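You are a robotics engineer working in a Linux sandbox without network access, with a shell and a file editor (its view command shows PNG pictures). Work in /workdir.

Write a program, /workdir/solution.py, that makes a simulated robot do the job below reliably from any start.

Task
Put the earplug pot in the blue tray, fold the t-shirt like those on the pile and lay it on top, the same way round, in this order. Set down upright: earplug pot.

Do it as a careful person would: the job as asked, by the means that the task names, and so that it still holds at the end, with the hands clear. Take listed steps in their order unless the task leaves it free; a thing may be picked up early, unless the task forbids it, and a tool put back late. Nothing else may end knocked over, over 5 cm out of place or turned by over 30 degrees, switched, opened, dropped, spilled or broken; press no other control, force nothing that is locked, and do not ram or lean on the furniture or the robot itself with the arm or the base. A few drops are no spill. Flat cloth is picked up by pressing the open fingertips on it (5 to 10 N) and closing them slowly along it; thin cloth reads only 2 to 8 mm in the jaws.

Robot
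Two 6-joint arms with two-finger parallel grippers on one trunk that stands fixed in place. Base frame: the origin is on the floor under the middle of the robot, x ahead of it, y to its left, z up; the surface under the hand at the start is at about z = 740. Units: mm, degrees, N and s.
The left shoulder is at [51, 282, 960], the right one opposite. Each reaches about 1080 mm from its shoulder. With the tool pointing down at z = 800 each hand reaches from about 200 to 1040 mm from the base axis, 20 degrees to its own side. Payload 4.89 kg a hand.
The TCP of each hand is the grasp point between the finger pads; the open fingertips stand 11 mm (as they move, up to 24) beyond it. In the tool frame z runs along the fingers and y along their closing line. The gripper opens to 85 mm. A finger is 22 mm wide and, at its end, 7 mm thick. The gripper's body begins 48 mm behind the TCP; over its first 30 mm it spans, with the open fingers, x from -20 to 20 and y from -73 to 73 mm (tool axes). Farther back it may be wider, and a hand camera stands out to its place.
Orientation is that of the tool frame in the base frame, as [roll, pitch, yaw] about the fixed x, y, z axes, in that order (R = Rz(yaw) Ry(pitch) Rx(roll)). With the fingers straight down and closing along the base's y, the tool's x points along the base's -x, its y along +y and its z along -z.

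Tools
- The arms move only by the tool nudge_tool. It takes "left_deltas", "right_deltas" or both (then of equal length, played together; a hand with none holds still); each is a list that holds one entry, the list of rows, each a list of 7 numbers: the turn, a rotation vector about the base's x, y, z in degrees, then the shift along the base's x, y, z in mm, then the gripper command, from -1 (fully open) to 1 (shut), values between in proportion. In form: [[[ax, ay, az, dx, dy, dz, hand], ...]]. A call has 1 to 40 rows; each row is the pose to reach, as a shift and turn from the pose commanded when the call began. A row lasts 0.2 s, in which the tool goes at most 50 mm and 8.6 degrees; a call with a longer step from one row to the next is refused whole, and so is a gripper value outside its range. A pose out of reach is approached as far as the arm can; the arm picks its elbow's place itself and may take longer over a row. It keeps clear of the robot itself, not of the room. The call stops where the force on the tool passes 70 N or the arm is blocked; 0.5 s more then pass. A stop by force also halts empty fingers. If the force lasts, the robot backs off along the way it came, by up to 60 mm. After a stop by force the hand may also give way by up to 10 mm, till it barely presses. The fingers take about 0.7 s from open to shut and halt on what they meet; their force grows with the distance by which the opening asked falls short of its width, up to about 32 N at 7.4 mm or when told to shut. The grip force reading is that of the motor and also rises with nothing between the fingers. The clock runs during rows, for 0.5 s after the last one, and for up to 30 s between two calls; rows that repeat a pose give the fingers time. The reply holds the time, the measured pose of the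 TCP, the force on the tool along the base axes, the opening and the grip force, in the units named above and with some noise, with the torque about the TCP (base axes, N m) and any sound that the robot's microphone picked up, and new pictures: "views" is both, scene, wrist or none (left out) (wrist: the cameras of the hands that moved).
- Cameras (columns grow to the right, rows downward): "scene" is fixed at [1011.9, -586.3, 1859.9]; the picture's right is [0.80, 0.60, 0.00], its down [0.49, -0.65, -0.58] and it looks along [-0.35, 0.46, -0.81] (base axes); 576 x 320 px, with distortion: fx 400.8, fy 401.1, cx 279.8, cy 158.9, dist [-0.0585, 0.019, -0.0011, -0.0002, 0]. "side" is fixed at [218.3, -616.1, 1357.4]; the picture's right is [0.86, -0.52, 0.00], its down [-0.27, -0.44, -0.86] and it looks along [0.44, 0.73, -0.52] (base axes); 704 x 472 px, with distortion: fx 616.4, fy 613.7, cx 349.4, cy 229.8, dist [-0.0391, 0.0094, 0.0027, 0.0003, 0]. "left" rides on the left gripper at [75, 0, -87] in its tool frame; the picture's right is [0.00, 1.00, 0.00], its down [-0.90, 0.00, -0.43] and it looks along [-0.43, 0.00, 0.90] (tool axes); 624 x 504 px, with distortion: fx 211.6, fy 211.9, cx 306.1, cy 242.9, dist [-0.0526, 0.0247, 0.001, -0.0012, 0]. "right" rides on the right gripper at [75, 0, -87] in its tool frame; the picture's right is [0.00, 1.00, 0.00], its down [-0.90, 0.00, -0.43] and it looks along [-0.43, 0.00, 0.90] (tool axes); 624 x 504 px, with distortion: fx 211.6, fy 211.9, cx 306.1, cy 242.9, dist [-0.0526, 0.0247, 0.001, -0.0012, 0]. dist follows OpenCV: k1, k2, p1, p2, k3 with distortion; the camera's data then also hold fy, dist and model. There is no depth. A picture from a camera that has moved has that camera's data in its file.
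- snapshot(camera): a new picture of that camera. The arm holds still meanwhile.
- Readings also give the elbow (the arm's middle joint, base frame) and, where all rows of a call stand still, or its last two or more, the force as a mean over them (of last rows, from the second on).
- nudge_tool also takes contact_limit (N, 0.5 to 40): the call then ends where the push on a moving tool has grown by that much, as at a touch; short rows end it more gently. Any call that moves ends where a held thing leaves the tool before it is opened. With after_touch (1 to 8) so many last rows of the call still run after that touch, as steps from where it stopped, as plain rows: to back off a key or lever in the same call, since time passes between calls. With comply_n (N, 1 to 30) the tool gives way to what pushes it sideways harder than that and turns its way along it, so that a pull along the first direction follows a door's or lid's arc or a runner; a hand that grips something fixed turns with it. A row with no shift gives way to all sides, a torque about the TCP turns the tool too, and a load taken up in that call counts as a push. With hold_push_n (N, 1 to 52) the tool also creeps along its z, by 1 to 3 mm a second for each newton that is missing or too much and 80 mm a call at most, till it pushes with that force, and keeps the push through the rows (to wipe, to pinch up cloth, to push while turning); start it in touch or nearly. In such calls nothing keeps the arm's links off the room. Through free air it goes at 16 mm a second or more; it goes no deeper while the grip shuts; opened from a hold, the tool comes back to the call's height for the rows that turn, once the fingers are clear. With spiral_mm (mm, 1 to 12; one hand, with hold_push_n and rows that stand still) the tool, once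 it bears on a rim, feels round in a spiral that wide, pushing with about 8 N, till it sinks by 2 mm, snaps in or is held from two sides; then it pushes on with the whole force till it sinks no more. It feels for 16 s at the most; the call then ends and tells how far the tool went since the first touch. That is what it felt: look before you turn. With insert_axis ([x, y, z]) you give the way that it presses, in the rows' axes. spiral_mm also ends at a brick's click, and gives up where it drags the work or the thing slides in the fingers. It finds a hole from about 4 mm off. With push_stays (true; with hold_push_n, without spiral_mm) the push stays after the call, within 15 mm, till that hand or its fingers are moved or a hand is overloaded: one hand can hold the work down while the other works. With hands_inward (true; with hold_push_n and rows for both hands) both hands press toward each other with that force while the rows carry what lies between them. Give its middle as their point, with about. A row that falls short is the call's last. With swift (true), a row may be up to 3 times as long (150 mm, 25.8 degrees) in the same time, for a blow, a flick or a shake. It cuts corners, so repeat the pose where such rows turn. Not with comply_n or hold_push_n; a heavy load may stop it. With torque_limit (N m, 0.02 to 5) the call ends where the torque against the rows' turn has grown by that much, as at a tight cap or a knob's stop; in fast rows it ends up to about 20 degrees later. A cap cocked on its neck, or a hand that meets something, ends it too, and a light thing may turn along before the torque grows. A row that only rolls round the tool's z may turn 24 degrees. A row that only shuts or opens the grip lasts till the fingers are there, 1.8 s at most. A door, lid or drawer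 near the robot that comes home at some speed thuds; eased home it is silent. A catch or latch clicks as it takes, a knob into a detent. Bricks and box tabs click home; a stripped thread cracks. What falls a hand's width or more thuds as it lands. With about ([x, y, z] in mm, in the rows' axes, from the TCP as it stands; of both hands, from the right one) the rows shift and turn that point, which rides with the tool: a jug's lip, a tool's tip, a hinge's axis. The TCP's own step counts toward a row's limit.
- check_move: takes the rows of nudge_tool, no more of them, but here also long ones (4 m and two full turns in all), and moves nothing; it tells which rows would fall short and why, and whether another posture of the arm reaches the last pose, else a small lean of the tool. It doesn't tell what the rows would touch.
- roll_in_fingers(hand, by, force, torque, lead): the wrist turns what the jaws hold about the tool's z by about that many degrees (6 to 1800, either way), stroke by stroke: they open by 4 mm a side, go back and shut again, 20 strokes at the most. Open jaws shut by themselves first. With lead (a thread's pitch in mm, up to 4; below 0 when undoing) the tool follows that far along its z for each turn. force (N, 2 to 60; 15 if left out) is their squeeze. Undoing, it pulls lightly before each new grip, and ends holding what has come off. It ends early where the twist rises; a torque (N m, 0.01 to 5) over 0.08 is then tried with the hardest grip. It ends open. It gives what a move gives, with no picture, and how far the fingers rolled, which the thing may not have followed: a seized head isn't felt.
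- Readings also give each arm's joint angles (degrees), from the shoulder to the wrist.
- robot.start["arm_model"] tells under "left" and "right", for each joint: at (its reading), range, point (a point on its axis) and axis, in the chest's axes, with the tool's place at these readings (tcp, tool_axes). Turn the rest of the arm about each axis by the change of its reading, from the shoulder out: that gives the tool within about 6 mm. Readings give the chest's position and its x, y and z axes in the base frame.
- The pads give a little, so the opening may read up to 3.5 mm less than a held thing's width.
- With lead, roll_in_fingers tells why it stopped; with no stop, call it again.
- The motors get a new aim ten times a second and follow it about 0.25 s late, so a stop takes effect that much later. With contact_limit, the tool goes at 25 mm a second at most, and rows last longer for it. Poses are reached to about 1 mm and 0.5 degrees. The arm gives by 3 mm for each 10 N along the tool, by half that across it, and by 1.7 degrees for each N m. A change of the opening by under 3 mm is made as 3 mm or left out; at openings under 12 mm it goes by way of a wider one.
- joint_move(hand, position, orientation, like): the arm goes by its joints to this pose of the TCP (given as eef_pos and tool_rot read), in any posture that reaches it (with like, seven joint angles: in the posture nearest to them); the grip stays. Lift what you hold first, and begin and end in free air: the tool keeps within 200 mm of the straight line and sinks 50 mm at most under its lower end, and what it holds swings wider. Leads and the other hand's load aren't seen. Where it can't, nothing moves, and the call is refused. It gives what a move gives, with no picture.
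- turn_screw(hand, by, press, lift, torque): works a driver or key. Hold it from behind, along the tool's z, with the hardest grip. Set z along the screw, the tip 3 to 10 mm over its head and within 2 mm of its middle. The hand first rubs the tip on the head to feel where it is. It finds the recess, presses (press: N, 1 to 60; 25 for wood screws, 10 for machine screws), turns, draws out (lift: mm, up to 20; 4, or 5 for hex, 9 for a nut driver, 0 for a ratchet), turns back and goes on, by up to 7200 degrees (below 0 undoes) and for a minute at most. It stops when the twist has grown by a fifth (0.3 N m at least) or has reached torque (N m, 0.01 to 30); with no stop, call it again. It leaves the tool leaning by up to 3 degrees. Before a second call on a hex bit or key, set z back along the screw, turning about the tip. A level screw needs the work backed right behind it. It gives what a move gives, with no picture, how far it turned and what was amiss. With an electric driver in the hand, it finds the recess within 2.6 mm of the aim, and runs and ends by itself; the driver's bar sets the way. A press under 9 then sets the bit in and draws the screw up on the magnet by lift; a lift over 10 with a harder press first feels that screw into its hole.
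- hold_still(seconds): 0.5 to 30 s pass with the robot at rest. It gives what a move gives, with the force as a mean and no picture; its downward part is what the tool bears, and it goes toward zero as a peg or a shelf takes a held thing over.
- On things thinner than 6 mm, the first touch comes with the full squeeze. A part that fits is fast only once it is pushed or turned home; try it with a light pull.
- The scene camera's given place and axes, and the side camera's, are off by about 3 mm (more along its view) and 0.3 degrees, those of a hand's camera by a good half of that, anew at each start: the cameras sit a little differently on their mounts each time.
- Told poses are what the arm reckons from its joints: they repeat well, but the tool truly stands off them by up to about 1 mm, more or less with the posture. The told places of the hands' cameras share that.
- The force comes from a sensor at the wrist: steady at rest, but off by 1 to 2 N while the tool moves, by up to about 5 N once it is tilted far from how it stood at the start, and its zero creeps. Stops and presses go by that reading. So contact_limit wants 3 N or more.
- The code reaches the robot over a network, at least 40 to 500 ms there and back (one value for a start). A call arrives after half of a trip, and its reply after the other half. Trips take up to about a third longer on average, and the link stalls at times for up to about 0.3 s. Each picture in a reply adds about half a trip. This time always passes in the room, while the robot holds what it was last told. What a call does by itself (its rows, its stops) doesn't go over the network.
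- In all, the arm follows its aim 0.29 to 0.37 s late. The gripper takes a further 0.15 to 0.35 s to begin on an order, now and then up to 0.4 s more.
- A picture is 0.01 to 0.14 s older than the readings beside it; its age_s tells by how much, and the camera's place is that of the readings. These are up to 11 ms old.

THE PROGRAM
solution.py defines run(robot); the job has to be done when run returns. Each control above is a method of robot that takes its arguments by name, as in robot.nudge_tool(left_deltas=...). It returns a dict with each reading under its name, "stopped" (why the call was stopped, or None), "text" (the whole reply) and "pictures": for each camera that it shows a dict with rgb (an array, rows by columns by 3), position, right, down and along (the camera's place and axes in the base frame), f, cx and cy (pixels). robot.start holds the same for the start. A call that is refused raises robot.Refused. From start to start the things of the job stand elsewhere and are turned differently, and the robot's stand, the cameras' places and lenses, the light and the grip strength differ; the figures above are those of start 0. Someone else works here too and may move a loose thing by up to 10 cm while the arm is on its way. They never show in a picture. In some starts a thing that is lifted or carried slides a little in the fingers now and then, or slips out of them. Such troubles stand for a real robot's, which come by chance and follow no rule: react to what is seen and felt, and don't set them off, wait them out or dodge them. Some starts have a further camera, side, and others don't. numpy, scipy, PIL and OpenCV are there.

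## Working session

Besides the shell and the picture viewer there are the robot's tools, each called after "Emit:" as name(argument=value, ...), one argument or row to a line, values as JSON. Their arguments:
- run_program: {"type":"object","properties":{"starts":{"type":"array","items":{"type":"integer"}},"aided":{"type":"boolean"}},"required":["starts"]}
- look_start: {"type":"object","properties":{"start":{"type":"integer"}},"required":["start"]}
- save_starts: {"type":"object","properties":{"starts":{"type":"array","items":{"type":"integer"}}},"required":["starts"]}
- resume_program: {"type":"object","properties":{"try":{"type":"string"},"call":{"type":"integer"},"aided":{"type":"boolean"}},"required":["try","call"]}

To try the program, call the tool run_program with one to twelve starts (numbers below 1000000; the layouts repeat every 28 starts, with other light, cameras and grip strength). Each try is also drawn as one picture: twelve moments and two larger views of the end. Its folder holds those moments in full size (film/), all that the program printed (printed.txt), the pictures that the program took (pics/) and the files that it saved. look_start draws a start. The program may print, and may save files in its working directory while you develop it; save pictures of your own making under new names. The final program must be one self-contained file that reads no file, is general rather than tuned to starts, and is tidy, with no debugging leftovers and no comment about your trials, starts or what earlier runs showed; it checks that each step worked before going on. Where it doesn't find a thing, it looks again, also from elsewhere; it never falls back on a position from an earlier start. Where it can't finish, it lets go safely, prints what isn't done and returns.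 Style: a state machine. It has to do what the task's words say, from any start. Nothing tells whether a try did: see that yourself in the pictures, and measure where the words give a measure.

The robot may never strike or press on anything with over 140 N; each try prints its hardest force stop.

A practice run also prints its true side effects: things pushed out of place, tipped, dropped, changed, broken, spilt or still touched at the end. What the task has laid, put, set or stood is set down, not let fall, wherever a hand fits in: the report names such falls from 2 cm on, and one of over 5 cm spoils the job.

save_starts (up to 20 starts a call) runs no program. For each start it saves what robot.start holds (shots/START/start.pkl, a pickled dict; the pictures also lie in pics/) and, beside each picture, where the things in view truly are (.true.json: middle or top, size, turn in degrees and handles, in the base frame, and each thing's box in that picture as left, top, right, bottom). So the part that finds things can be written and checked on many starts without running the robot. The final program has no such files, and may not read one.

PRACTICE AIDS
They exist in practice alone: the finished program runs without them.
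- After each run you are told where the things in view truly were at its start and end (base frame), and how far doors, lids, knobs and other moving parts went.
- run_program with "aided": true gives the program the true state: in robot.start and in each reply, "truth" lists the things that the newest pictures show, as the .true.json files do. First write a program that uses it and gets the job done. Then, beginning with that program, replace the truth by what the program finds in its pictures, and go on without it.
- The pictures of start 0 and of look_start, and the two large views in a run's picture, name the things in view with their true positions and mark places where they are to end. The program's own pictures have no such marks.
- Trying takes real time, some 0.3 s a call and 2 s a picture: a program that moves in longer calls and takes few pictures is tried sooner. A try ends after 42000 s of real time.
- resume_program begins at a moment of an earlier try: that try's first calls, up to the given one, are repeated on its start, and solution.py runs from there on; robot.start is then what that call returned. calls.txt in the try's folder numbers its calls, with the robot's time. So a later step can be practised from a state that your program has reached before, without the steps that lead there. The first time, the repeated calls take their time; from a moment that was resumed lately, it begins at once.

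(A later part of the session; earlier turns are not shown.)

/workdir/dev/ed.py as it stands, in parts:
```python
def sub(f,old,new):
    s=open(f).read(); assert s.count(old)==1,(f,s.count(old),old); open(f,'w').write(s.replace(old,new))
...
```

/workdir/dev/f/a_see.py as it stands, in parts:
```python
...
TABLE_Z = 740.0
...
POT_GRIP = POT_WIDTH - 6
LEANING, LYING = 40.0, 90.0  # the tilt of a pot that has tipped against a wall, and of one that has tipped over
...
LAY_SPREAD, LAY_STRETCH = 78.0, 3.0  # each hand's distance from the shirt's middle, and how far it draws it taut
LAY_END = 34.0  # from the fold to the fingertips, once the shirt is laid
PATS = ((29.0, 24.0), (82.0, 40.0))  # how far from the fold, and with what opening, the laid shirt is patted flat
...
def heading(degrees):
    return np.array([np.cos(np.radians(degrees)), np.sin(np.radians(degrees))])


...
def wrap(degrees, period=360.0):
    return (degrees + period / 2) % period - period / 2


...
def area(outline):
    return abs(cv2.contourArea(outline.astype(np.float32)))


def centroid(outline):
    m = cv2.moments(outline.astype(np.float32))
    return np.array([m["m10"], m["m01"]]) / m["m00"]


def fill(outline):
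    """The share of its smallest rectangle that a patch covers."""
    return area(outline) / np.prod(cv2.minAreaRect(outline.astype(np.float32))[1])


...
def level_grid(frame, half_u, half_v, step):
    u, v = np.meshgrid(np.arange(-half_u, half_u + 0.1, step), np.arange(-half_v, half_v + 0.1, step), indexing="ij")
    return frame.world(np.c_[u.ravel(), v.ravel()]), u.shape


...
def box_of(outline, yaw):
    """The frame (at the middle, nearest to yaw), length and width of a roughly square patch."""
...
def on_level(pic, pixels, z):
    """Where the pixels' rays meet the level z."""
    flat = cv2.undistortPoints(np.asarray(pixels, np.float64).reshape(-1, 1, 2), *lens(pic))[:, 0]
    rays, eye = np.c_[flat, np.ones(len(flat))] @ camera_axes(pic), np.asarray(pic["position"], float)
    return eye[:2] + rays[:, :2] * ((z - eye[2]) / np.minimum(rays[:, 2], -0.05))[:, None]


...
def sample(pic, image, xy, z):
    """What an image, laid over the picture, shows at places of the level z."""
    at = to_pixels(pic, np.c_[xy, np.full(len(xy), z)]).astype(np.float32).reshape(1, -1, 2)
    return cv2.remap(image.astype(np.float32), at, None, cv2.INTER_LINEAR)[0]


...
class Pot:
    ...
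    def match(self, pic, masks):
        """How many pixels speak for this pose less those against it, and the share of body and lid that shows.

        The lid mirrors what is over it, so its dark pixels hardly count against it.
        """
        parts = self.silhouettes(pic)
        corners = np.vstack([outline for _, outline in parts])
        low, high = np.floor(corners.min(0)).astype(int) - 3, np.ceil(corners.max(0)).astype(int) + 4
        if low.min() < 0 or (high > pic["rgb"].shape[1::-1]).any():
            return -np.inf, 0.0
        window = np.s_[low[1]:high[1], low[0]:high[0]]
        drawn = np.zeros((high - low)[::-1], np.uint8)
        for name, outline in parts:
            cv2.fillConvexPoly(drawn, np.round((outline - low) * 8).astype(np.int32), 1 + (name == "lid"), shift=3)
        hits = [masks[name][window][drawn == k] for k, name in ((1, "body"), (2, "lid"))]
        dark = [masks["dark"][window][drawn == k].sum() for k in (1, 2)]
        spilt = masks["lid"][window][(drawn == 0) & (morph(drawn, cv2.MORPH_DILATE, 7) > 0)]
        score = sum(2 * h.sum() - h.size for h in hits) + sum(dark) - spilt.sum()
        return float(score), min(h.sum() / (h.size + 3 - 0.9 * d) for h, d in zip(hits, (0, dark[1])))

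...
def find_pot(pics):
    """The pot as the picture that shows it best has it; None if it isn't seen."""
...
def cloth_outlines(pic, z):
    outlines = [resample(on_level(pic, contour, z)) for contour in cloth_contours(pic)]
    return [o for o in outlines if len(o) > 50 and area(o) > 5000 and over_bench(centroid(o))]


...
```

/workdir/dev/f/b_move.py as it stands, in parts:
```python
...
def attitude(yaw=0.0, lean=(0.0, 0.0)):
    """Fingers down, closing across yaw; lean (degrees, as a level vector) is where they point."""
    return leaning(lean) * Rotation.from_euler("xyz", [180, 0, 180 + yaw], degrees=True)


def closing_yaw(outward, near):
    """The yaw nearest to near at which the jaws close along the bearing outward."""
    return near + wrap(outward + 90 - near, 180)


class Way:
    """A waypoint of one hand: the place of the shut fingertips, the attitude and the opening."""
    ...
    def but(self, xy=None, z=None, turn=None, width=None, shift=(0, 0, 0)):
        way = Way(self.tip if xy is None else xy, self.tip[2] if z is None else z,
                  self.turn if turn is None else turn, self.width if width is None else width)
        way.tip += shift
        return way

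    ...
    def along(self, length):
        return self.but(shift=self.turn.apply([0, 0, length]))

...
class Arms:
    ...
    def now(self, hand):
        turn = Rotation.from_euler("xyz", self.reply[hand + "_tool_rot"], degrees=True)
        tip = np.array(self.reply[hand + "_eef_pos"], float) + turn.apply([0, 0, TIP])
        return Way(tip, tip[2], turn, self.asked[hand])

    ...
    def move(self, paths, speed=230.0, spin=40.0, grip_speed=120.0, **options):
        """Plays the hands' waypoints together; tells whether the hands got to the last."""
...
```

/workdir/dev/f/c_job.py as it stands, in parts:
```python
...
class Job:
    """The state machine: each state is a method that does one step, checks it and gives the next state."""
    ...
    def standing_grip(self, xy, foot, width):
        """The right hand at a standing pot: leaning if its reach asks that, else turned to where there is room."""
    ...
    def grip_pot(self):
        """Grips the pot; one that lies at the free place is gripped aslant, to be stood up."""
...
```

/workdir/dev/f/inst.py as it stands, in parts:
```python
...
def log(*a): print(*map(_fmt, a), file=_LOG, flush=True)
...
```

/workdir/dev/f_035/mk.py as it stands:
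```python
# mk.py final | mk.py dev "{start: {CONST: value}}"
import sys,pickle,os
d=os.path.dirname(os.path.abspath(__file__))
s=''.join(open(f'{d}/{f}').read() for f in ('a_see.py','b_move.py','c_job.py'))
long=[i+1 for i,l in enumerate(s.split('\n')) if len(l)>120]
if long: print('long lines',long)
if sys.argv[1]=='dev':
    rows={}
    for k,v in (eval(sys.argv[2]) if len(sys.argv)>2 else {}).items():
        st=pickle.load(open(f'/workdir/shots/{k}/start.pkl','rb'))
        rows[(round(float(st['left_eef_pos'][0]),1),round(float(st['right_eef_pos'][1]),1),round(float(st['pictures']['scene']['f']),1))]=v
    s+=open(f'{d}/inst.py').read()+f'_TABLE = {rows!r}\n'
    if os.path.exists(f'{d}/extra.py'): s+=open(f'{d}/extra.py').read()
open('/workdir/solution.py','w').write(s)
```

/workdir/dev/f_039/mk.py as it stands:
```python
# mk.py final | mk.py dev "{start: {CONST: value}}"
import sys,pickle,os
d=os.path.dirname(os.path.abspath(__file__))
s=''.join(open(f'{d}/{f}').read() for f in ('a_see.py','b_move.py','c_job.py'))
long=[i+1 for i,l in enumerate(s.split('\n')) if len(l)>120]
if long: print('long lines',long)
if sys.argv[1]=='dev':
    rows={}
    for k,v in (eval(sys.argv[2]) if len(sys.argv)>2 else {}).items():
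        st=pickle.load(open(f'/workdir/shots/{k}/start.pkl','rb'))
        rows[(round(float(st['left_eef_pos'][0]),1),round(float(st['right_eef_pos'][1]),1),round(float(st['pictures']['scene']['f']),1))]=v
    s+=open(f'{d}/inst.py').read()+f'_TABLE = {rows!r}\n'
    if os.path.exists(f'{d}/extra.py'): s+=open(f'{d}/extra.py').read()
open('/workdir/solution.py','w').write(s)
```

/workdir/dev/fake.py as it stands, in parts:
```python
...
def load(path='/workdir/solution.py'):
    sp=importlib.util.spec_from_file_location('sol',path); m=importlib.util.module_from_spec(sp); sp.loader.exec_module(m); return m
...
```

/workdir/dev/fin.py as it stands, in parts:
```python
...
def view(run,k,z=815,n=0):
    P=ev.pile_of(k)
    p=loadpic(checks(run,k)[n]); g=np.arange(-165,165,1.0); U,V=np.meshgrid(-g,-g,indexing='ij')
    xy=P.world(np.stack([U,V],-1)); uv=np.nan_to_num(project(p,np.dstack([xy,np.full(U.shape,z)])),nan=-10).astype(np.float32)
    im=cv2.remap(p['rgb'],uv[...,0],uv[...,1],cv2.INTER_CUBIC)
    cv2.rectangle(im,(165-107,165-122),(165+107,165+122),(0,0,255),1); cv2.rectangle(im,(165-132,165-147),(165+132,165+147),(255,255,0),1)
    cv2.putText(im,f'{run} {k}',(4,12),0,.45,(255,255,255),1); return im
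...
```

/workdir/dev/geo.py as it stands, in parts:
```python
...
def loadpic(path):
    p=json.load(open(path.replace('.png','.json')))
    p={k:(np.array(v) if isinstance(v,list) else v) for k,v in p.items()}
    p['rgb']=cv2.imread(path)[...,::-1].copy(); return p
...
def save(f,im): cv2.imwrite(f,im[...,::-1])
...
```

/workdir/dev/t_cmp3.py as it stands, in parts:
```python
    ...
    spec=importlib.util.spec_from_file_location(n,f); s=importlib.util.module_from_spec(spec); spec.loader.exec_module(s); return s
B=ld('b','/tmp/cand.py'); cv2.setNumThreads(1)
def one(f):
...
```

```bash
cd /workdir/dev; sed -i 's/q\.lying/q.tilt/' t_all.py; cat > t_cmp4.py <<'E'
import pickle,numpy as np
R=pickle.load(open('cmp3.pkl','rb')); n=0; c={}
for f,pos,b,t in R:
    if not b: continue
    n+=1; cam=f.split('_')[-1][:-4]
    if 'start250' in f or 'start141' in f and b[1] or 'start155' in f and b[1] or (b[1] and cam=='right' and pos[2]<1050):
        print(f[14:-4].replace('/pics',''),round(pos[2]),b[0].round(),b[1],round(b[2]),[(round(s),round(sh,2)) for s,sh,_,_ in b[4]])
    if not any(k in f for k in ('start250','start141','start155')):
        key=(cam,'close' if cam=='right' and pos[2]<1050 else 'far'); c.setdefault(key,[0,0,0])[{0:0,40:1,90:2}[int(b[1])]]+=1
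print(n,c)
E
python t_cmp4.py
```

```text
024_start16/010_right 893 [ 932. -117.] 40.0 36 [(1793, np.float64(0.93)), (2050, np.float64(0.88)), (1589, np.float64(0.9))]
030_start141/010_right 915 [771. -65.] 90.0 176 [(-81, np.float64(0.0)), (305, np.float64(0.5)), (2132, np.float64(0.83))]
030_start141/010_scene 1371 [767. -63.] 90.0 172 [(16, np.float64(0.16)), (279, np.float64(0.41)), (393, np.float64(0.84))]
030_start141/011_right 990 [771. -63.] 90.0 172 [(-268, np.float64(0.13)), (272, np.float64(0.5)), (1090, np.float64(0.84))]
030_start141/011_scene 1371 [768. -63.] 90.0 174 [(23, np.float64(0.16)), (280, np.float64(0.41)), (386, np.float64(0.84))]
030_start141/012_left 1190 [767. -64.] 90.0 172 [(208, np.float64(0.22)), (222, np.float64(0.43)), (558, np.float64(0.85))]
030_start141/012_right 929 [771. -63.] 90.0 170 [(-730, np.float64(0.0)), (373, np.float64(0.49)), (1958, np.float64(0.83))]
030_start141/012_scene 1371 [768. -63.] 90.0 172 [(25, np.float64(0.19)), (285, np.float64(0.43)), (396, np.float64(0.84))]
030_start155/008_right 916 [776. -90.] 40.0 240 [(1367, np.float64(0.0)), (2435, np.float64(0.75)), (2131, np.float64(0.76))]
030_start155/008_scene 1535 [776. -77.] 40.0 220 [(39, np.float64(0.32)), (169, np.float64(0.73)), (140, np.float64(0.77))]
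030_start155/009_right 990 [765. -55.] 90.0 232 [(-1038, np.float64(0.0)), (936, np.float64(0.72)), (1017, np.float64(0.7))]
030_start155/009_scene 1535 [759. -52.] 40.0 212 [(24, np.float64(0.37)), (150, np.float64(0.59)), (141, np.float64(0.76))]
030_start155/010_left 1190 [764. -57.] 90.0 236 [(24, np.float64(0.0)), (283, np.float64(0.39)), (536, np.float64(0.85))]
030_start155/010_right 930 [767. -53.] 90.0 234 [(-871, np.float64(0.0)), (636, np.float64(0.63)), (1351, np.float64(0.75))]
030_start155/010_scene 1535 [758. -51.] 40.0 208 [(30, np.float64(0.48)), (140, np.float64(0.67)), (145, np.float64(0.78))]
030_start155/011_right 908 [767. -53.] 90.0 234 [(-1013, np.float64(0.0)), (812, np.float64(0.69)), (1734, np.float64(0.77))]
030_start155/019_right 935 [588. 179.] 90.0 294 [(-984, np.float64(0.0)), (-147, np.float64(0.39)), (1121, np.float64(0.71))]
030_start155/019_scene 1535 [586. 171.] 90.0 292 [(25, np.float64(0.49)), (112, np.float64(0.61)), (119, np.float64(0.7))]
032_start176/008_right 893 [947. -94.] 40.0 32 [(1796, np.float64(0.89)), (1998, np.float64(0.89)), (1554, np.float64(0.9))]
032_start25/008_right 856 [ 929. -100.] 40.0 20 [(747, np.float64(0.44)), (1333, np.float64(0.72)), (1378, np.float64(0.0))]
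034_start24/011_right 874 [ 942. -108.] 40.0 46 [(1459, np.float64(0.73)), (2239, np.float64(0.83)), (1702, np.float64(0.0))]
035_start206/008_right 893 [ 945. -146.] 40.0 46 [(1842, np.float64(0.89)), (2076, np.float64(0.9)), (1596, np.float64(0.88))]
035_start220/008_right 892 [ 938. -111.] 40.0 50 [(1843, np.float64(0.91)), (2018, np.float64(0.87)), (1635, np.float64(0.73))]
036_start204/008_right 894 [947. -88.] 40.0 44 [(1741, np.float64(0.91)), (2122, np.float64(0.89)), (1672, np.float64(0.9))]
037_start212/041_right 893 [ 938. -125.] 40.0 366 [(1801, np.float64(0.88)), (1980, np.float64(0.89)), (1588, np.float64(0.65))]
037_start221/008_right 855 [1023.  -31.] 40.0 200 [(465, np.float64(0.71)), (545, np.float64(0.86)), (348, np.float64(0.59))]
039_start250/000_left 1130 [ 794. -193.] 0.0 0 [(315, np.float64(0.74)), (198, np.float64(0.76)), (24, np.float64(0.52))]
039_start250/000_right 1168 [ 795. -189.] 0.0 0 [(166, np.float64(0.31)), (28, np.float64(0.0)), (-230, np.float64(0.12))]
039_start250/000_scene 1465 [ 790. -189.] 0.0 0 [(62, np.float64(0.43)), (12, np.float64(0.0)), (-83, np.float64(0.21))]
039_start250/000_side 1485 [ 795. -193.] 0.0 0 [(283, np.float64(0.63)), (202, np.float64(0.7)), (-29, np.float64(0.4))]
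039_start250/001_right 1160 [ 799. -191.] 0.0 0 [(159, np.float64(0.49)), (134, np.float64(0.0)), (-196, np.float64(0.26))]
039_start250/002_left 1260 [ 794. -192.] 0.0 0 [(221, np.float64(0.64)), (-5, np.float64(0.33)), (-75, np.float64(0.32))]
039_start250/002_right 1161 [ 795. -190.] 0.0 0 [(173, np.float64(0.43)), (32, np.float64(0.01)), (-175, np.float64(0.18))]
039_start250/002_scene 1465 [ 790. -189.] 0.0 0 [(62, np.float64(0.43)), (12, np.float64(0.0)), (-83, np.float64(0.21))]
039_start250/003_right 938 [ 794. -189.] 0.0 0 [(1294, np.float64(0.47)), (297, np.float64(0.02)), (-1304, np.float64(0.12))]
039_start250/003_scene 1465 [ 789. -193.] 0.0 0 [(97, np.float64(0.49)), (4, np.float64(0.06)), (-36, np.float64(0.25))]
039_start250/004_right 918 [ 793. -189.] 0.0 0 [(1648, np.float64(0.55)), (326, np.float64(0.06)), (-1447, np.float64(0.16))]
039_start250/008_right 915 [ 886. -334.] 40.0 20 [(1178, np.float64(0.68)), (1925, np.float64(0.81)), (1348, np.float64(0.74))]
039_start250/009_right 990 [ 886. -334.] 40.0 20 [(767, np.float64(0.8)), (1349, np.float64(0.94)), (681, np.float64(0.75))]
039_start250/009_scene 1465 [ 882. -332.] 40.0 24 [(82, np.float64(0.05)), (182, np.float64(0.7)), (-3, np.float64(0.41))]
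039_start250/010_left 1259 [ 888. -344.] 40.0 28 [(43, np.float64(0.39)), (353, np.float64(0.88)), (151, np.float64(0.67))]
039_start250/010_right 1160 [ 889. -335.] 40.0 26 [(162, np.float64(0.62)), (310, np.float64(0.9)), (191, np.float64(0.81))]
039_start250/010_scene 1465 [ 882. -332.] 40.0 16 [(92, np.float64(0.04)), (181, np.float64(0.68)), (-16, np.float64(0.4))]
039_start250/011_scene 1465 [ 882. -332.] 40.0 16 [(86, np.float64(0.04)), (188, np.float64(0.7)), (-17, np.float64(0.37))]
039_start250/018_left 1260 [ 888. -343.] 40.0 28 [(36, np.float64(0.36)), (353, np.float64(0.89)), (145, np.float64(0.67))]
039_start250/018_right 1160 [ 888. -335.] 40.0 20 [(153, np.float64(0.61)), (322, np.float64(0.92)), (206, np.float64(0.83))]
039_start250/018_scene 1465 [ 882. -332.] 40.0 16 [(96, np.float64(0.04)), (184, np.float64(0.69)), (-15, np.float64(0.4))]
039_start250/019_scene 1465 [ 882. -332.] 40.0 16 [(81, np.float64(0.04)), (182, np.float64(0.7)), (-22, np.float64(0.37))]
039_start250/024_left 1260 [ 888. -343.] 40.0 22 [(53, np.float64(0.44)), (341, np.float64(0.86)), (134, np.float64(0.66))]
039_start250/024_right 1161 [ 889. -336.] 40.0 22 [(159, np.float64(0.61)), (321, np.float64(0.91)), (202, np.float64(0.82))]
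039_start250/024_scene 1465 [ 882. -332.] 40.0 16 [(93, np.float64(0.05)), (182, np.float64(0.76)), (-14, np.float64(0.4))]
039_start250/025_scene 1465 [ 882. -332.] 40.0 16 [(83, np.float64(0.04)), (169, np.float64(0.66)), (-28, np.float64(0.42))]
039_start250/033_left 1140 [ 889. -346.] 40.0 34 [(83, np.float64(0.35)), (765, np.float64(0.89)), (282, np.float64(0.68))]
039_start250/033_right 1161 [ 889. -336.] 40.0 28 [(168, np.float64(0.62)), (316, np.float64(0.91)), (198, np.float64(0.82))]
039_start250/033_scene 1465 [ 882. -332.] 40.0 16 [(83, np.float64(0.04)), (179, np.float64(0.68)), (-21, np.float64(0.41))]
039_start250/037_left 1137 [ 889. -344.] 40.0 30 [(67, np.float64(0.53)), (577, np.float64(0.88)), (228, np.float64(0.73))]
039_start250/037_right 1161 [ 888. -335.] 40.0 22 [(162, np.float64(0.61)), (319, np.float64(0.91)), (200, np.float64(0.83))]
039_start250/037_scene 1465 [ 882. -332.] 40.0 16 [(86, np.float64(0.04)), (172, np.float64(0.66)), (-22, np.float64(0.4))]
039_start250/038_scene 1465 [ 882. -332.] 40.0 16 [(82, np.float64(0.04)), (173, np.float64(0.68)), (-19, np.float64(0.41))]
039_start250/054_left 1220 [ 888. -344.] 40.0 30 [(37, np.float64(0.33)), (418, np.float64(0.91)), (173, np.float64(0.68))]
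039_start250/054_right 1161 [ 887. -336.] 40.0 20 [(158, np.float64(0.6)), (313, np.float64(0.9)), (198, np.float64(0.82))]
039_start250/054_scene 1465 [ 883. -332.] 40.0 16 [(86, np.float64(0.03)), (179, np.float64(0.72)), (-25, np.float64(0.41))]
039_start250/055_right 933 [ 886. -334.] 40.0 20 [(1305, np.float64(0.77)), (2440, np.float64(0.95)), (1326, np.float64(0.78))]
039_start250/056_right 913 [ 887. -334.] 40.0 20 [(1512, np.float64(0.69)), (2921, np.float64(0.95)), (1844, np.float64(0.84))]
039_start250/063_right 934 [585.  68.] 90.0 286 [(1, np.float64(0.32)), (1203, np.float64(0.48)), (1537, np.float64(0.81))]
039_start250/063_scene 1465 [577.  74.] 90.0 278 [(-80, np.float64(0.0)), (-15, np.float64(0.08)), (49, np.float64(0.62))]
039_start250/064_left 1190 [583.  64.] 90.0 286 [(85, np.float64(0.24)), (535, np.float64(0.38)), (801, np.float64(0.87))]
039_start250/064_right 929 [583.  70.] 90.0 286 [(-809, np.float64(0.0)), (91, np.float64(0.43)), (1467, np.float64(0.79))]
039_start250/065_right 909 [585.  68.] 90.0 284 [(-948, np.float64(0.0)), (61, np.float64(0.43)), (1958, np.float64(0.81))]
039_start250/073_scene 1465 [573.  72.] 0.0 0 [(62, np.float64(0.54)), (43, np.float64(0.41)), (-23, np.float64(0.36))]
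039_start250/074_left 1190 [582.  64.] 0.0 0 [(542, np.float64(0.71)), (188, np.float64(0.5)), (28, np.float64(0.46))]
039_start250/074_right 939 [583.  69.] 0.0 0 [(1149, np.float64(0.65)), (399, np.float64(0.22)), (-538, np.float64(0.19))]
039_start250/074_scene 1465 [572.  72.] 0.0 0 [(29, np.float64(0.56)), (15, np.float64(0.54)), (-20, np.float64(0.37))]
039_start250/075_right 918 [582.  69.] 0.0 0 [(1272, np.float64(0.71)), (27, np.float64(0.07)), (-715, np.float64(0.18))]
039_start250/078_right 942 [ 915. -352.] 0.0 0 [(1368, np.float64(0.91)), (942, np.float64(0.77)), (812, np.float64(0.77))]
039_start250/078_scene 1465 [ 838. -320.] 0.0 0 [(63, np.float64(0.33)), (19, np.float64(0.16)), (-15, np.float64(0.12))]
039_start250/079_right 942 [ 903. -348.] 0.0 0 [(1371, np.float64(0.92)), (990, np.float64(0.77)), (711, np.float64(0.74))]
039_start250/082_right 951 [ 863. -348.] 0.0 0 [(1134, np.float64(0.49)), (-142, np.float64(0.12)), (-1168, np.float64(0.12))]
2146 {('left', 'far'): [493, 0, 1], ('right', 'far'): [489, 2, 0], ('scene', 'far'): [566, 24, 0], ('side', 'far'): [88, 1, 0], ('right', 'close'): [370, 9, 0]}
```

```bash
cd /workdir/dev; python - <<'E'
from ed import *
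sub('f/a_see.py','''        The lid mirrors what is over it, so its dark pixels hardly count against it.
''','''        The lid mirrors what is over it, so its dark pixels hardly count against it.
        A leaning pose needs something to lean on, so it has to fit clearly better than the others.
''')
sub('f/a_see.py','''        score = sum(2 * h.sum() - h.size for h in hits) + sum(dark) - spilt.sum()
''','''        score = (sum(2 * h.sum() - h.size for h in hits) + sum(dark) - spilt.sum()) * (1 - 0.2 * (self.tilt == LEANING))
''')
E
python f/mk.py final; cp ../solution.py /tmp/cand.py; timeout 200 python t_all.py; cp solution_039.py ../solution.py
cat > t_cmp5.py <<'E'
import importlib.util,sys,glob,os,json,pickle
from geo import *
from multiprocessing import Pool
def ld(n,f):
    spec=importlib.util.spec_from_file_location(n,f); s=importlib.util.module_from_spec(spec); spec.loader.exec_module(s); return s
A=ld('a','/workdir/dev/solution_039.py'); B=ld('b','/tmp/cand.py'); cv2.setNumThreads(1)
def one(g):
    P=[loadpic(f) for f in g]; a,b=A.find_pot(P),B.find_pot(P)
    return g,[round(p['position'][2]) for p in P],a and (a.xy,0 if a.lying is None else 90),b and (b.xy,b.tilt)
G={}
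for f in [r[0] for r in pickle.load(open('cmp.pkl','rb'))]+sorted(glob.glob('/workdir/runs/039_start*/pics/0[0156]*_*.png')): G.setdefault(f.rsplit('_',1)[0],[]).append(f)
G=[g for g in G.values() if any('right' in f for f in g)]
with Pool(2) as pl: R=pl.map(one,G,10)
for g,z,a,b in R:
    if (a is None)!=(b is None) or (a and (a[1]!=b[1] or np.linalg.norm(a[0]-b[0])>3)): print(g[0][14:].rsplit('_',1)[0].replace('/pics',''),z,a and (a[0].round(),a[1]),b and (b[0].round(),b[1]))
print(len(R))
E
timeout 370 python t_cmp5.py
```

```text
12 3 shirt 42 180
17 3 shirt 25 175
32 3 shirt 25 177
38 3 pot (array([ -3., -21.]), 0.0)
63 3 shirt 26 171
84 3 shirt 44 150
80
037_start221/008 [855, 1384] (array([ 795., -143.]), 0) (array([1023.,  -31.]), 40.0)
039_start250/008 [915, 1465] (array([ 891., -332.]), 90) (array([ 886., -334.]), 40.0)
039_start250/009 [990, 1465] (array([ 898., -329.]), 0) (array([ 886., -334.]), 40.0)
039_start250/010 [1259, 1160, 1465] (array([ 897., -339.]), 90) (array([ 888., -344.]), 40.0)
039_start250/018 [1260, 1160, 1465] (array([ 896., -339.]), 90) (array([ 888., -343.]), 40.0)
039_start250/054 [1220, 1161, 1465] (array([ 897., -340.]), 90) (array([ 888., -344.]), 40.0)
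039_start250/055 [1190, 933, 1465] (array([ 886., -335.]), 90) (array([ 886., -334.]), 40.0)
039_start250/056 [913] (array([ 889., -332.]), 90) (array([ 887., -334.]), 40.0)
1054
```

```bash
cd /workdir/dev; cat f/extra_tip.py; cat pk2.py; cat ../runs/039_start251/calls.txt | tail -32 | awk '{printf "%s:%s ",$1,$2}'; echo; cat ../runs/039_start239/calls.txt | tail -32 | awk '{printf "%s:%s ",$1,$2}'; ls ../runs/039_start251/film
```

```text
def _tip_over(self):
    arms = self.arms
    mode, yaw = VAR["tip"]
    state = self.seek_pot
    while state != self.grip_pot:
        state = state()
    if self.grip_pot() != self.carry_pot:
        return self.seek_pot
    xy = self.tray.origin if mode == "tray" else self.pot.xy
    high = 105 if mode == "tray" else 75
    now = arms.now("right")
    radial = bearing(xy - SHOULDER_AXIS["right"])
    way = reaching("right", xy, TABLE_Z + high - 25, radial + yaw, heading(radial + yaw) * -50 if abs(yaw) > 50 else heading(radial + yaw + 90) * 50, POT_GRIP)
    arms.move({"right": [now.but(z=TABLE_Z + 90), way]})
    arms.move({"right": [way.but(width=60)] * 4 + [way.but(width=60).along(-80)]}, views="both")
    log("#### tipped")
    return self.seek_pot
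_survey = Job.survey
def survey(self):
    _survey(self)
    return _tip_over(self)
Job.survey = survey
def view_shirt(self): return None
Job.view_shirt = view_shirt
from nk2 import *
from PIL import Image
run=sys.argv[1]; ks=sys.argv[2:]
o=Image.new('RGB',(330*4,330*((len(ks)+3)//4)))
for i,k in enumerate(ks):
    F=sorted(glob.glob(f'/workdir/runs/{run}_start{k}/pics/*_left.png'))
    best=None
    for f in F:
        p=loadpic(f)
        if abs(p['position'][2]-1140)>5: continue
        O=[q for q in m.cloth_outlines(p,749) if 35e3<m.area(q)<80e3 and np.linalg.norm(m.centroid(q)-p['position'][:2])<150]
        if O: best=p,O[0],f
    p,O,f=best; P=ev.pile_of(int(k))
    fr,L,W=m.box_of(O,P.yaw+180); c=m.collar_offset(O,fr)
    print(k,os.path.basename(f),round(L),round(W),'yaw off',round(m.wrap(fr.yaw-P.yaw-180),1),'collar',round(c,1),np.round(fr.origin))
    xy,sh=m.level_grid(fr,164.5,164.5,1); im=np.zeros((*sh,3),np.uint8)
    for r in range(0,sh[0],30):
        q=xy.reshape(*sh,2)[r:r+30]; im[r:r+30]=m.sample(p,p['rgb'],q.reshape(-1,2),749).reshape(len(q),sh[1],3)
    im=np.ascontiguousarray(im[::-1,::-1]); uv=fr.local(O); cv2.polylines(im,[np.c_[164.5-uv[:,1],164.5-uv[:,0]].astype(np.int32)],True,(0,0,255))
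    cv2.line(im,(int(164.5-c),0),(int(164.5-c),60),(255,0,255)); cv2.putText(im,k,(2,14),0,.5,(255,255,255))
    o.paste(Image.fromarray(im),(330*(i%4),330*(i//4)))
o.save('o.png')
14:43.8 15:47.8 16:52.7 17:56.6 18:61.8 19:65.7 20:69.6 21:74.8 22:78.8 23:83.8 24:87.7 25:90.0 26:93.2 27:96.8 28:101.7 29:105.8 30:111.6 31:118.9 32:122.0 33:126.6 34:131.8 35:134.8 36:139.8 37:144.1 38:149.8 39:151.9 40:155.6 41:157.3 42:159.6 43:163.1 44:164.7 45:168.6 
14:40.8 15:44.5 16:49.5 17:52.9 18:57.3 19:60.9 20:64.7 21:69.5 22:72.8 23:76.9 24:80.5 25:82.6 26:85.6 27:88.8 28:93.5 29:97.2 30:102.6 31:109.7 32:112.8 33:116.9 34:121.8 35:124.7 36:129.5 37:133.7 38:139.9 39:142.0 40:145.4 41:146.9 42:149.1 43:152.7 44:154.2 45:158.0 00_0s.png
01_15s.png
02_30s.png
03_44s.png
04_57s.png
05_75s.png
06_84s.png
07_106s.png
08_119s.png
09_135s.png
10_152s.png
11_170s.png
```

View /workdir/dev/o2.png

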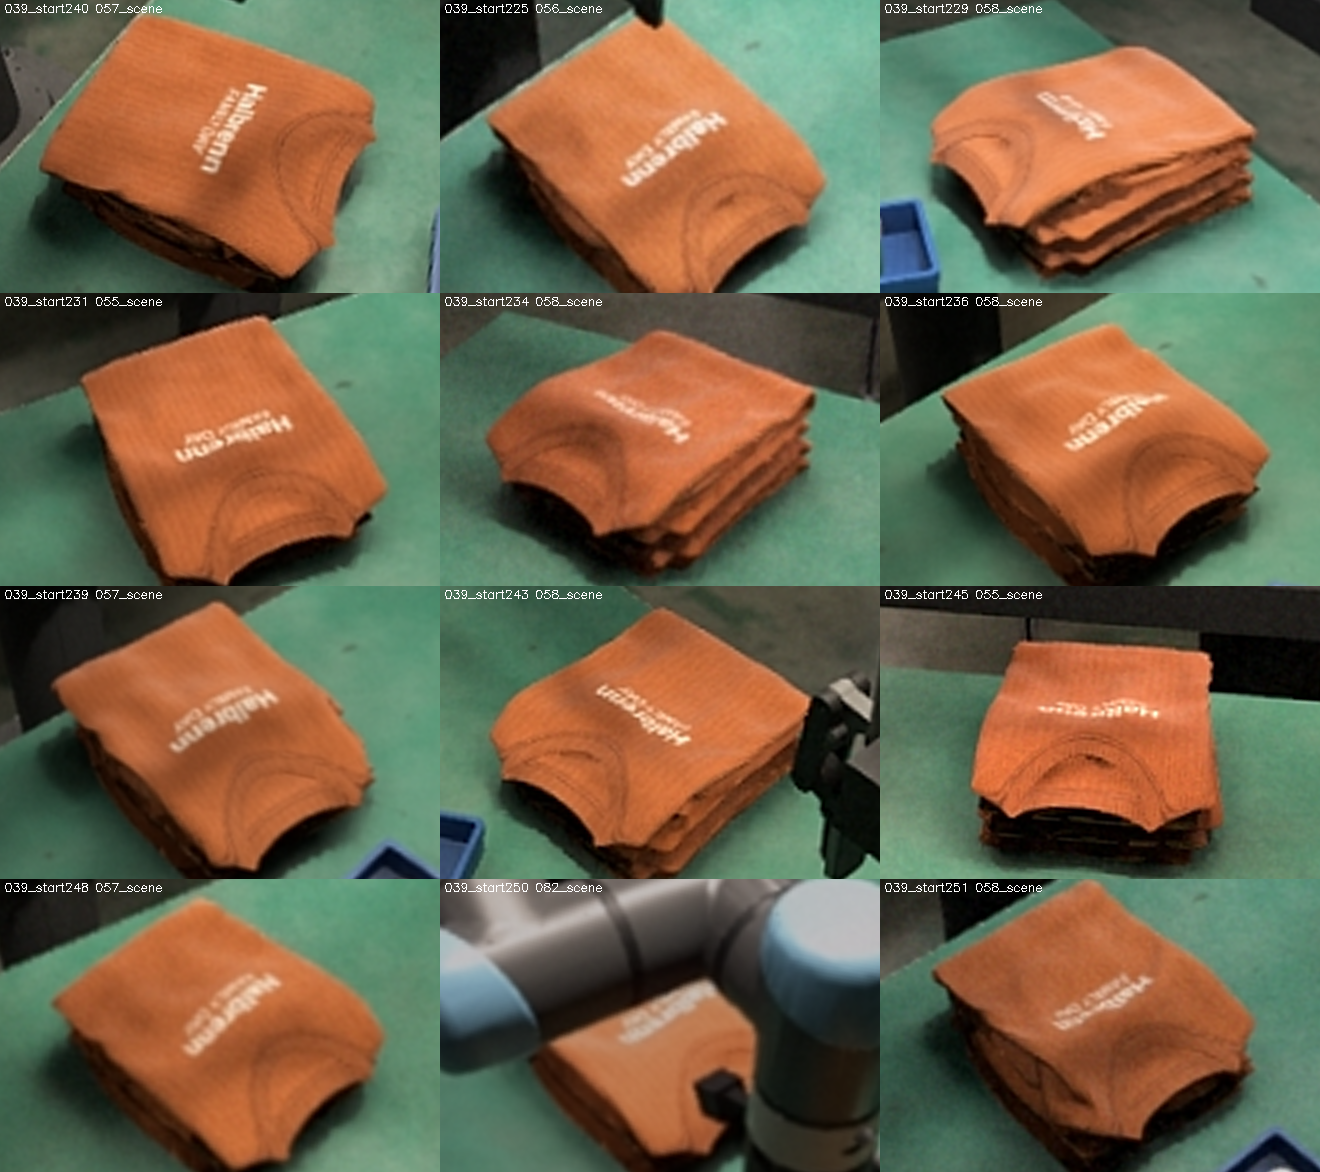

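```bash
cd /workdir/dev; cmp ../solution.py solution_039.py && echo "solution is 039"; grep -c LEANING f/a_see.py; cat > st.py <<'E'
# strip, first pack, last pack and the laid shirt of plain runs
from nk2 import *
from PIL import Image
import fin
items=[a.split(':') for a in sys.argv[1:]]
def top(p,fr,hu,hv,z):
    xy,sh=m.level_grid(fr,hu-.5,hv-.5,1); im=np.zeros((*sh,3),np.uint8)
    for r in range(0,sh[0],30):
        q=xy.reshape(*sh,2)[r:r+30]; im[r:r+30]=np.clip(m.sample(p,p['rgb'],q.reshape(-1,2),z).reshape(len(q),sh[1],3),0,255)
    return np.ascontiguousarray(im[::-1,::-1])
o=Image.new('RGB',(330*len(items),520+290+290+330))
for i,(run,k) in enumerate(items):
    d=f'/workdir/runs/{run}_start{k}'; strip=None; packs=[]
    for f in sorted(glob.glob(d+'/pics/*_left.png')):
        p=loadpic(f); O=[q for q in m.cloth_outlines(p,745) if 35e3<m.area(q)<115e3 and np.linalg.norm(m.centroid(q)-p['position'][:2])<170 and m.fill(q)>.8]
        if not O or p['position'][2]<1100: continue
        if m.area(O[0])>75e3: strip=p,O[0]
        elif strip: packs.append((p,O[0]))
    for (p,O),y0,hu,yaw in ((strip,0,260,0),(packs[0],520,145,0),(packs[-1],810,145,180)):
        im=top(p,m.box_of(O,yaw)[0],hu,165,747); cv2.putText(im,k,(2,14),0,.5,(255,255,255)); o.paste(Image.fromarray(im),(330*i,y0))
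    o.paste(Image.fromarray(fin.view(run,int(k))),(330*i,1100))
o.save('o.png')
E
python st.py 039:251 039:239 039:229 035:203
```

```text
solution is 039
3
```

View /workdir/dev/o.png

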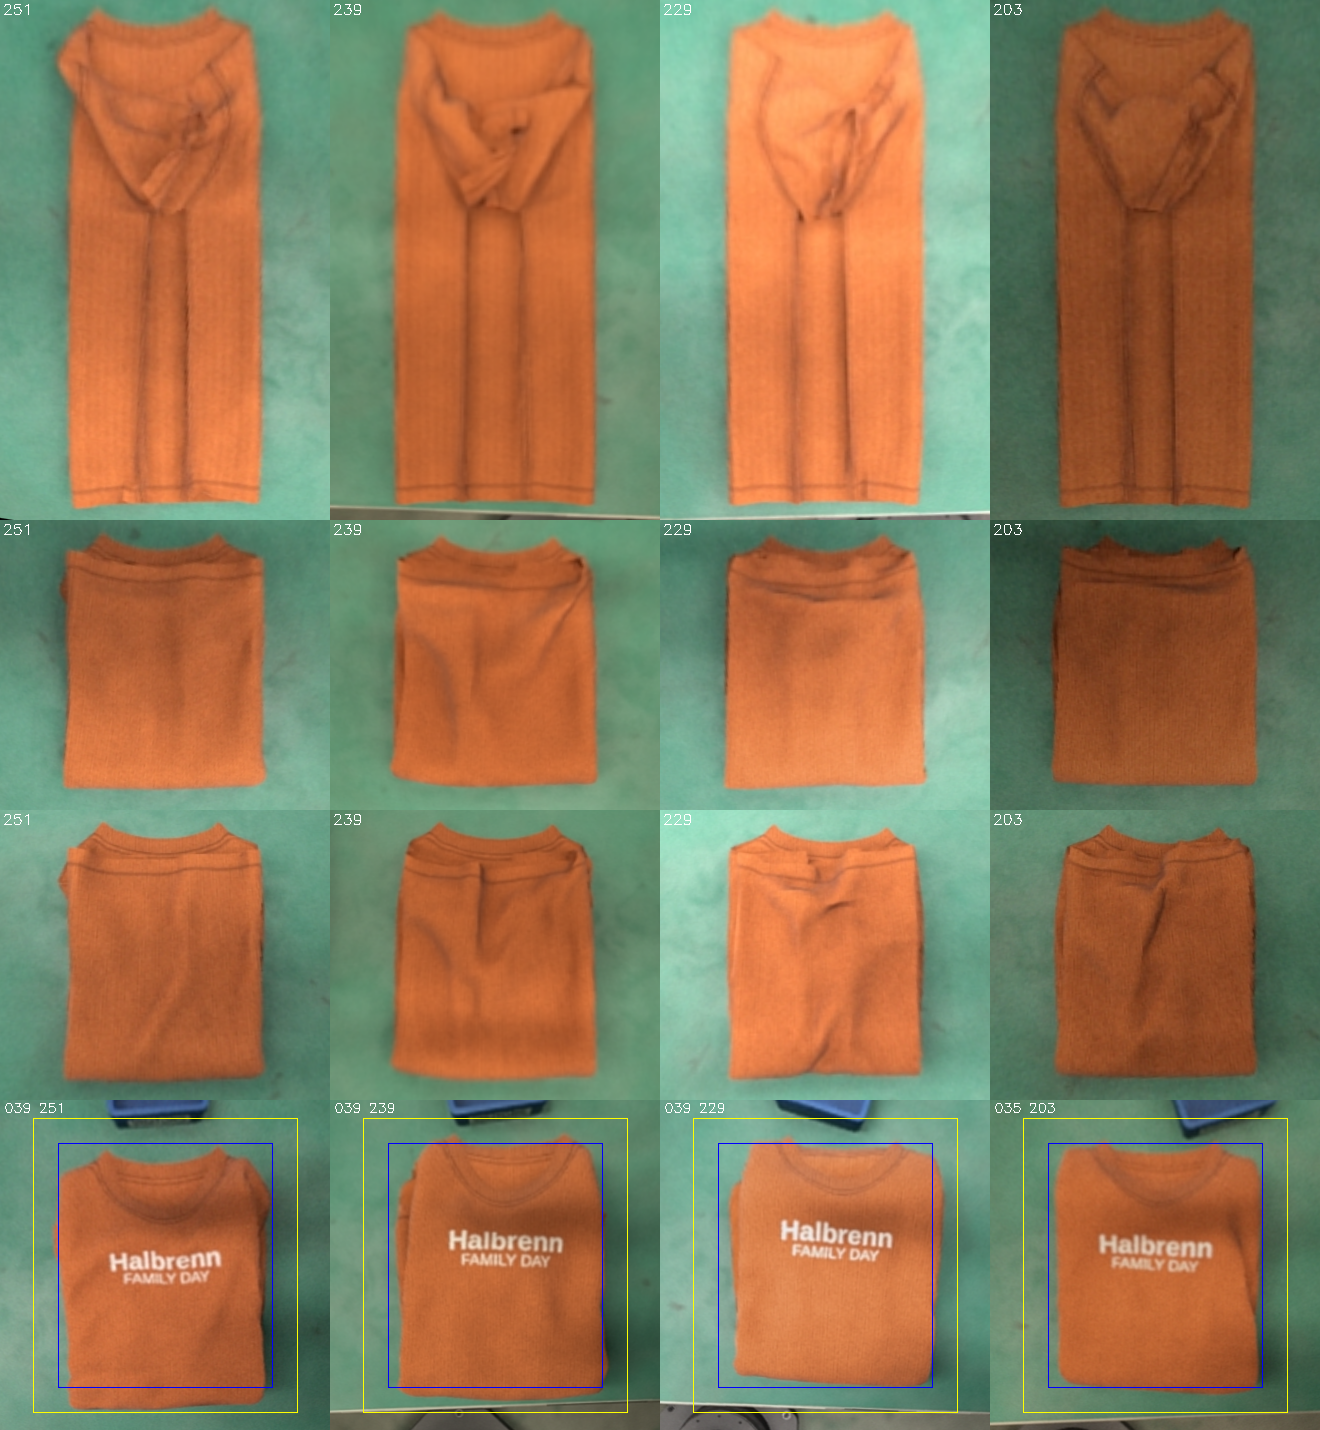

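```bash
cd /workdir/dev; python - <<'E'
from ed import *
sub('f/a_see.py','LAY_END = 34.0','LAY_END = 36.0')
E
cat > f/extra.py <<'E'

def _tip_over(self):
    arms = self.arms
    d, off, side, tilt, drop = VAR["tip"]
    state = self.seek_pot
    while state != self.grip_pot:
        state = state()
    if self.grip_pot() != self.carry_pot:
        return self.seek_pot
    d = d + wrap(self.tray.yaw - d, 90) + VAR.get("diag", 0)
    xy = self.tray.origin + heading(d) * (off + 17 * np.sin(np.radians(tilt))) + heading(d + 90) * side
    z = 746 + 15 * np.sin(np.radians(tilt)) + 17 * np.cos(np.radians(tilt)) + drop
    way = Way(xy, z, attitude(closing_yaw(d + 90, 0), -tilt * heading(d)), POT_GRIP)
    arms.move({"right": [arms.now("right").but(z=TABLE_Z + 100), way.but(z=TABLE_Z + 100), way.but(z=z + 30)]})
    arms.move({"right": [way]}, speed=25, contact_limit=4)
    way = arms.now("right").but(width=48)
    arms.move({"right": [way] * 4 + [way.along(-70), self.standing_grip(self.tray.origin, TABLE_Z + 122, 48)]}, views="both")
    log("#### tipped")
    return self.seek_pot
_survey = Job.survey
def survey(self):
    _survey(self)
    return _tip_over(self)
Job.survey = survey
def view_shirt(self): return None
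Job.view_shirt = view_shirt
E
cp f/extra.py f/extra_lean.py
python f/mk.py dev "{1:dict(tip=(0,10,0,35,0)),23:dict(tip=(-90,10,0,35,0)),0:dict(tip=(90,4,10,42,0)),21:dict(tip=(-90,8,-12,36,8)),9:dict(tip=(0,14,0,36,0),diag=-45),16:dict(tip=(180,8,0,36,0)),26:dict(tip=(90,10,8,35,15)),6:dict(tip=(-90,27,0,0,6))}"; rm f/extra.py
```

```text
(no output)
```

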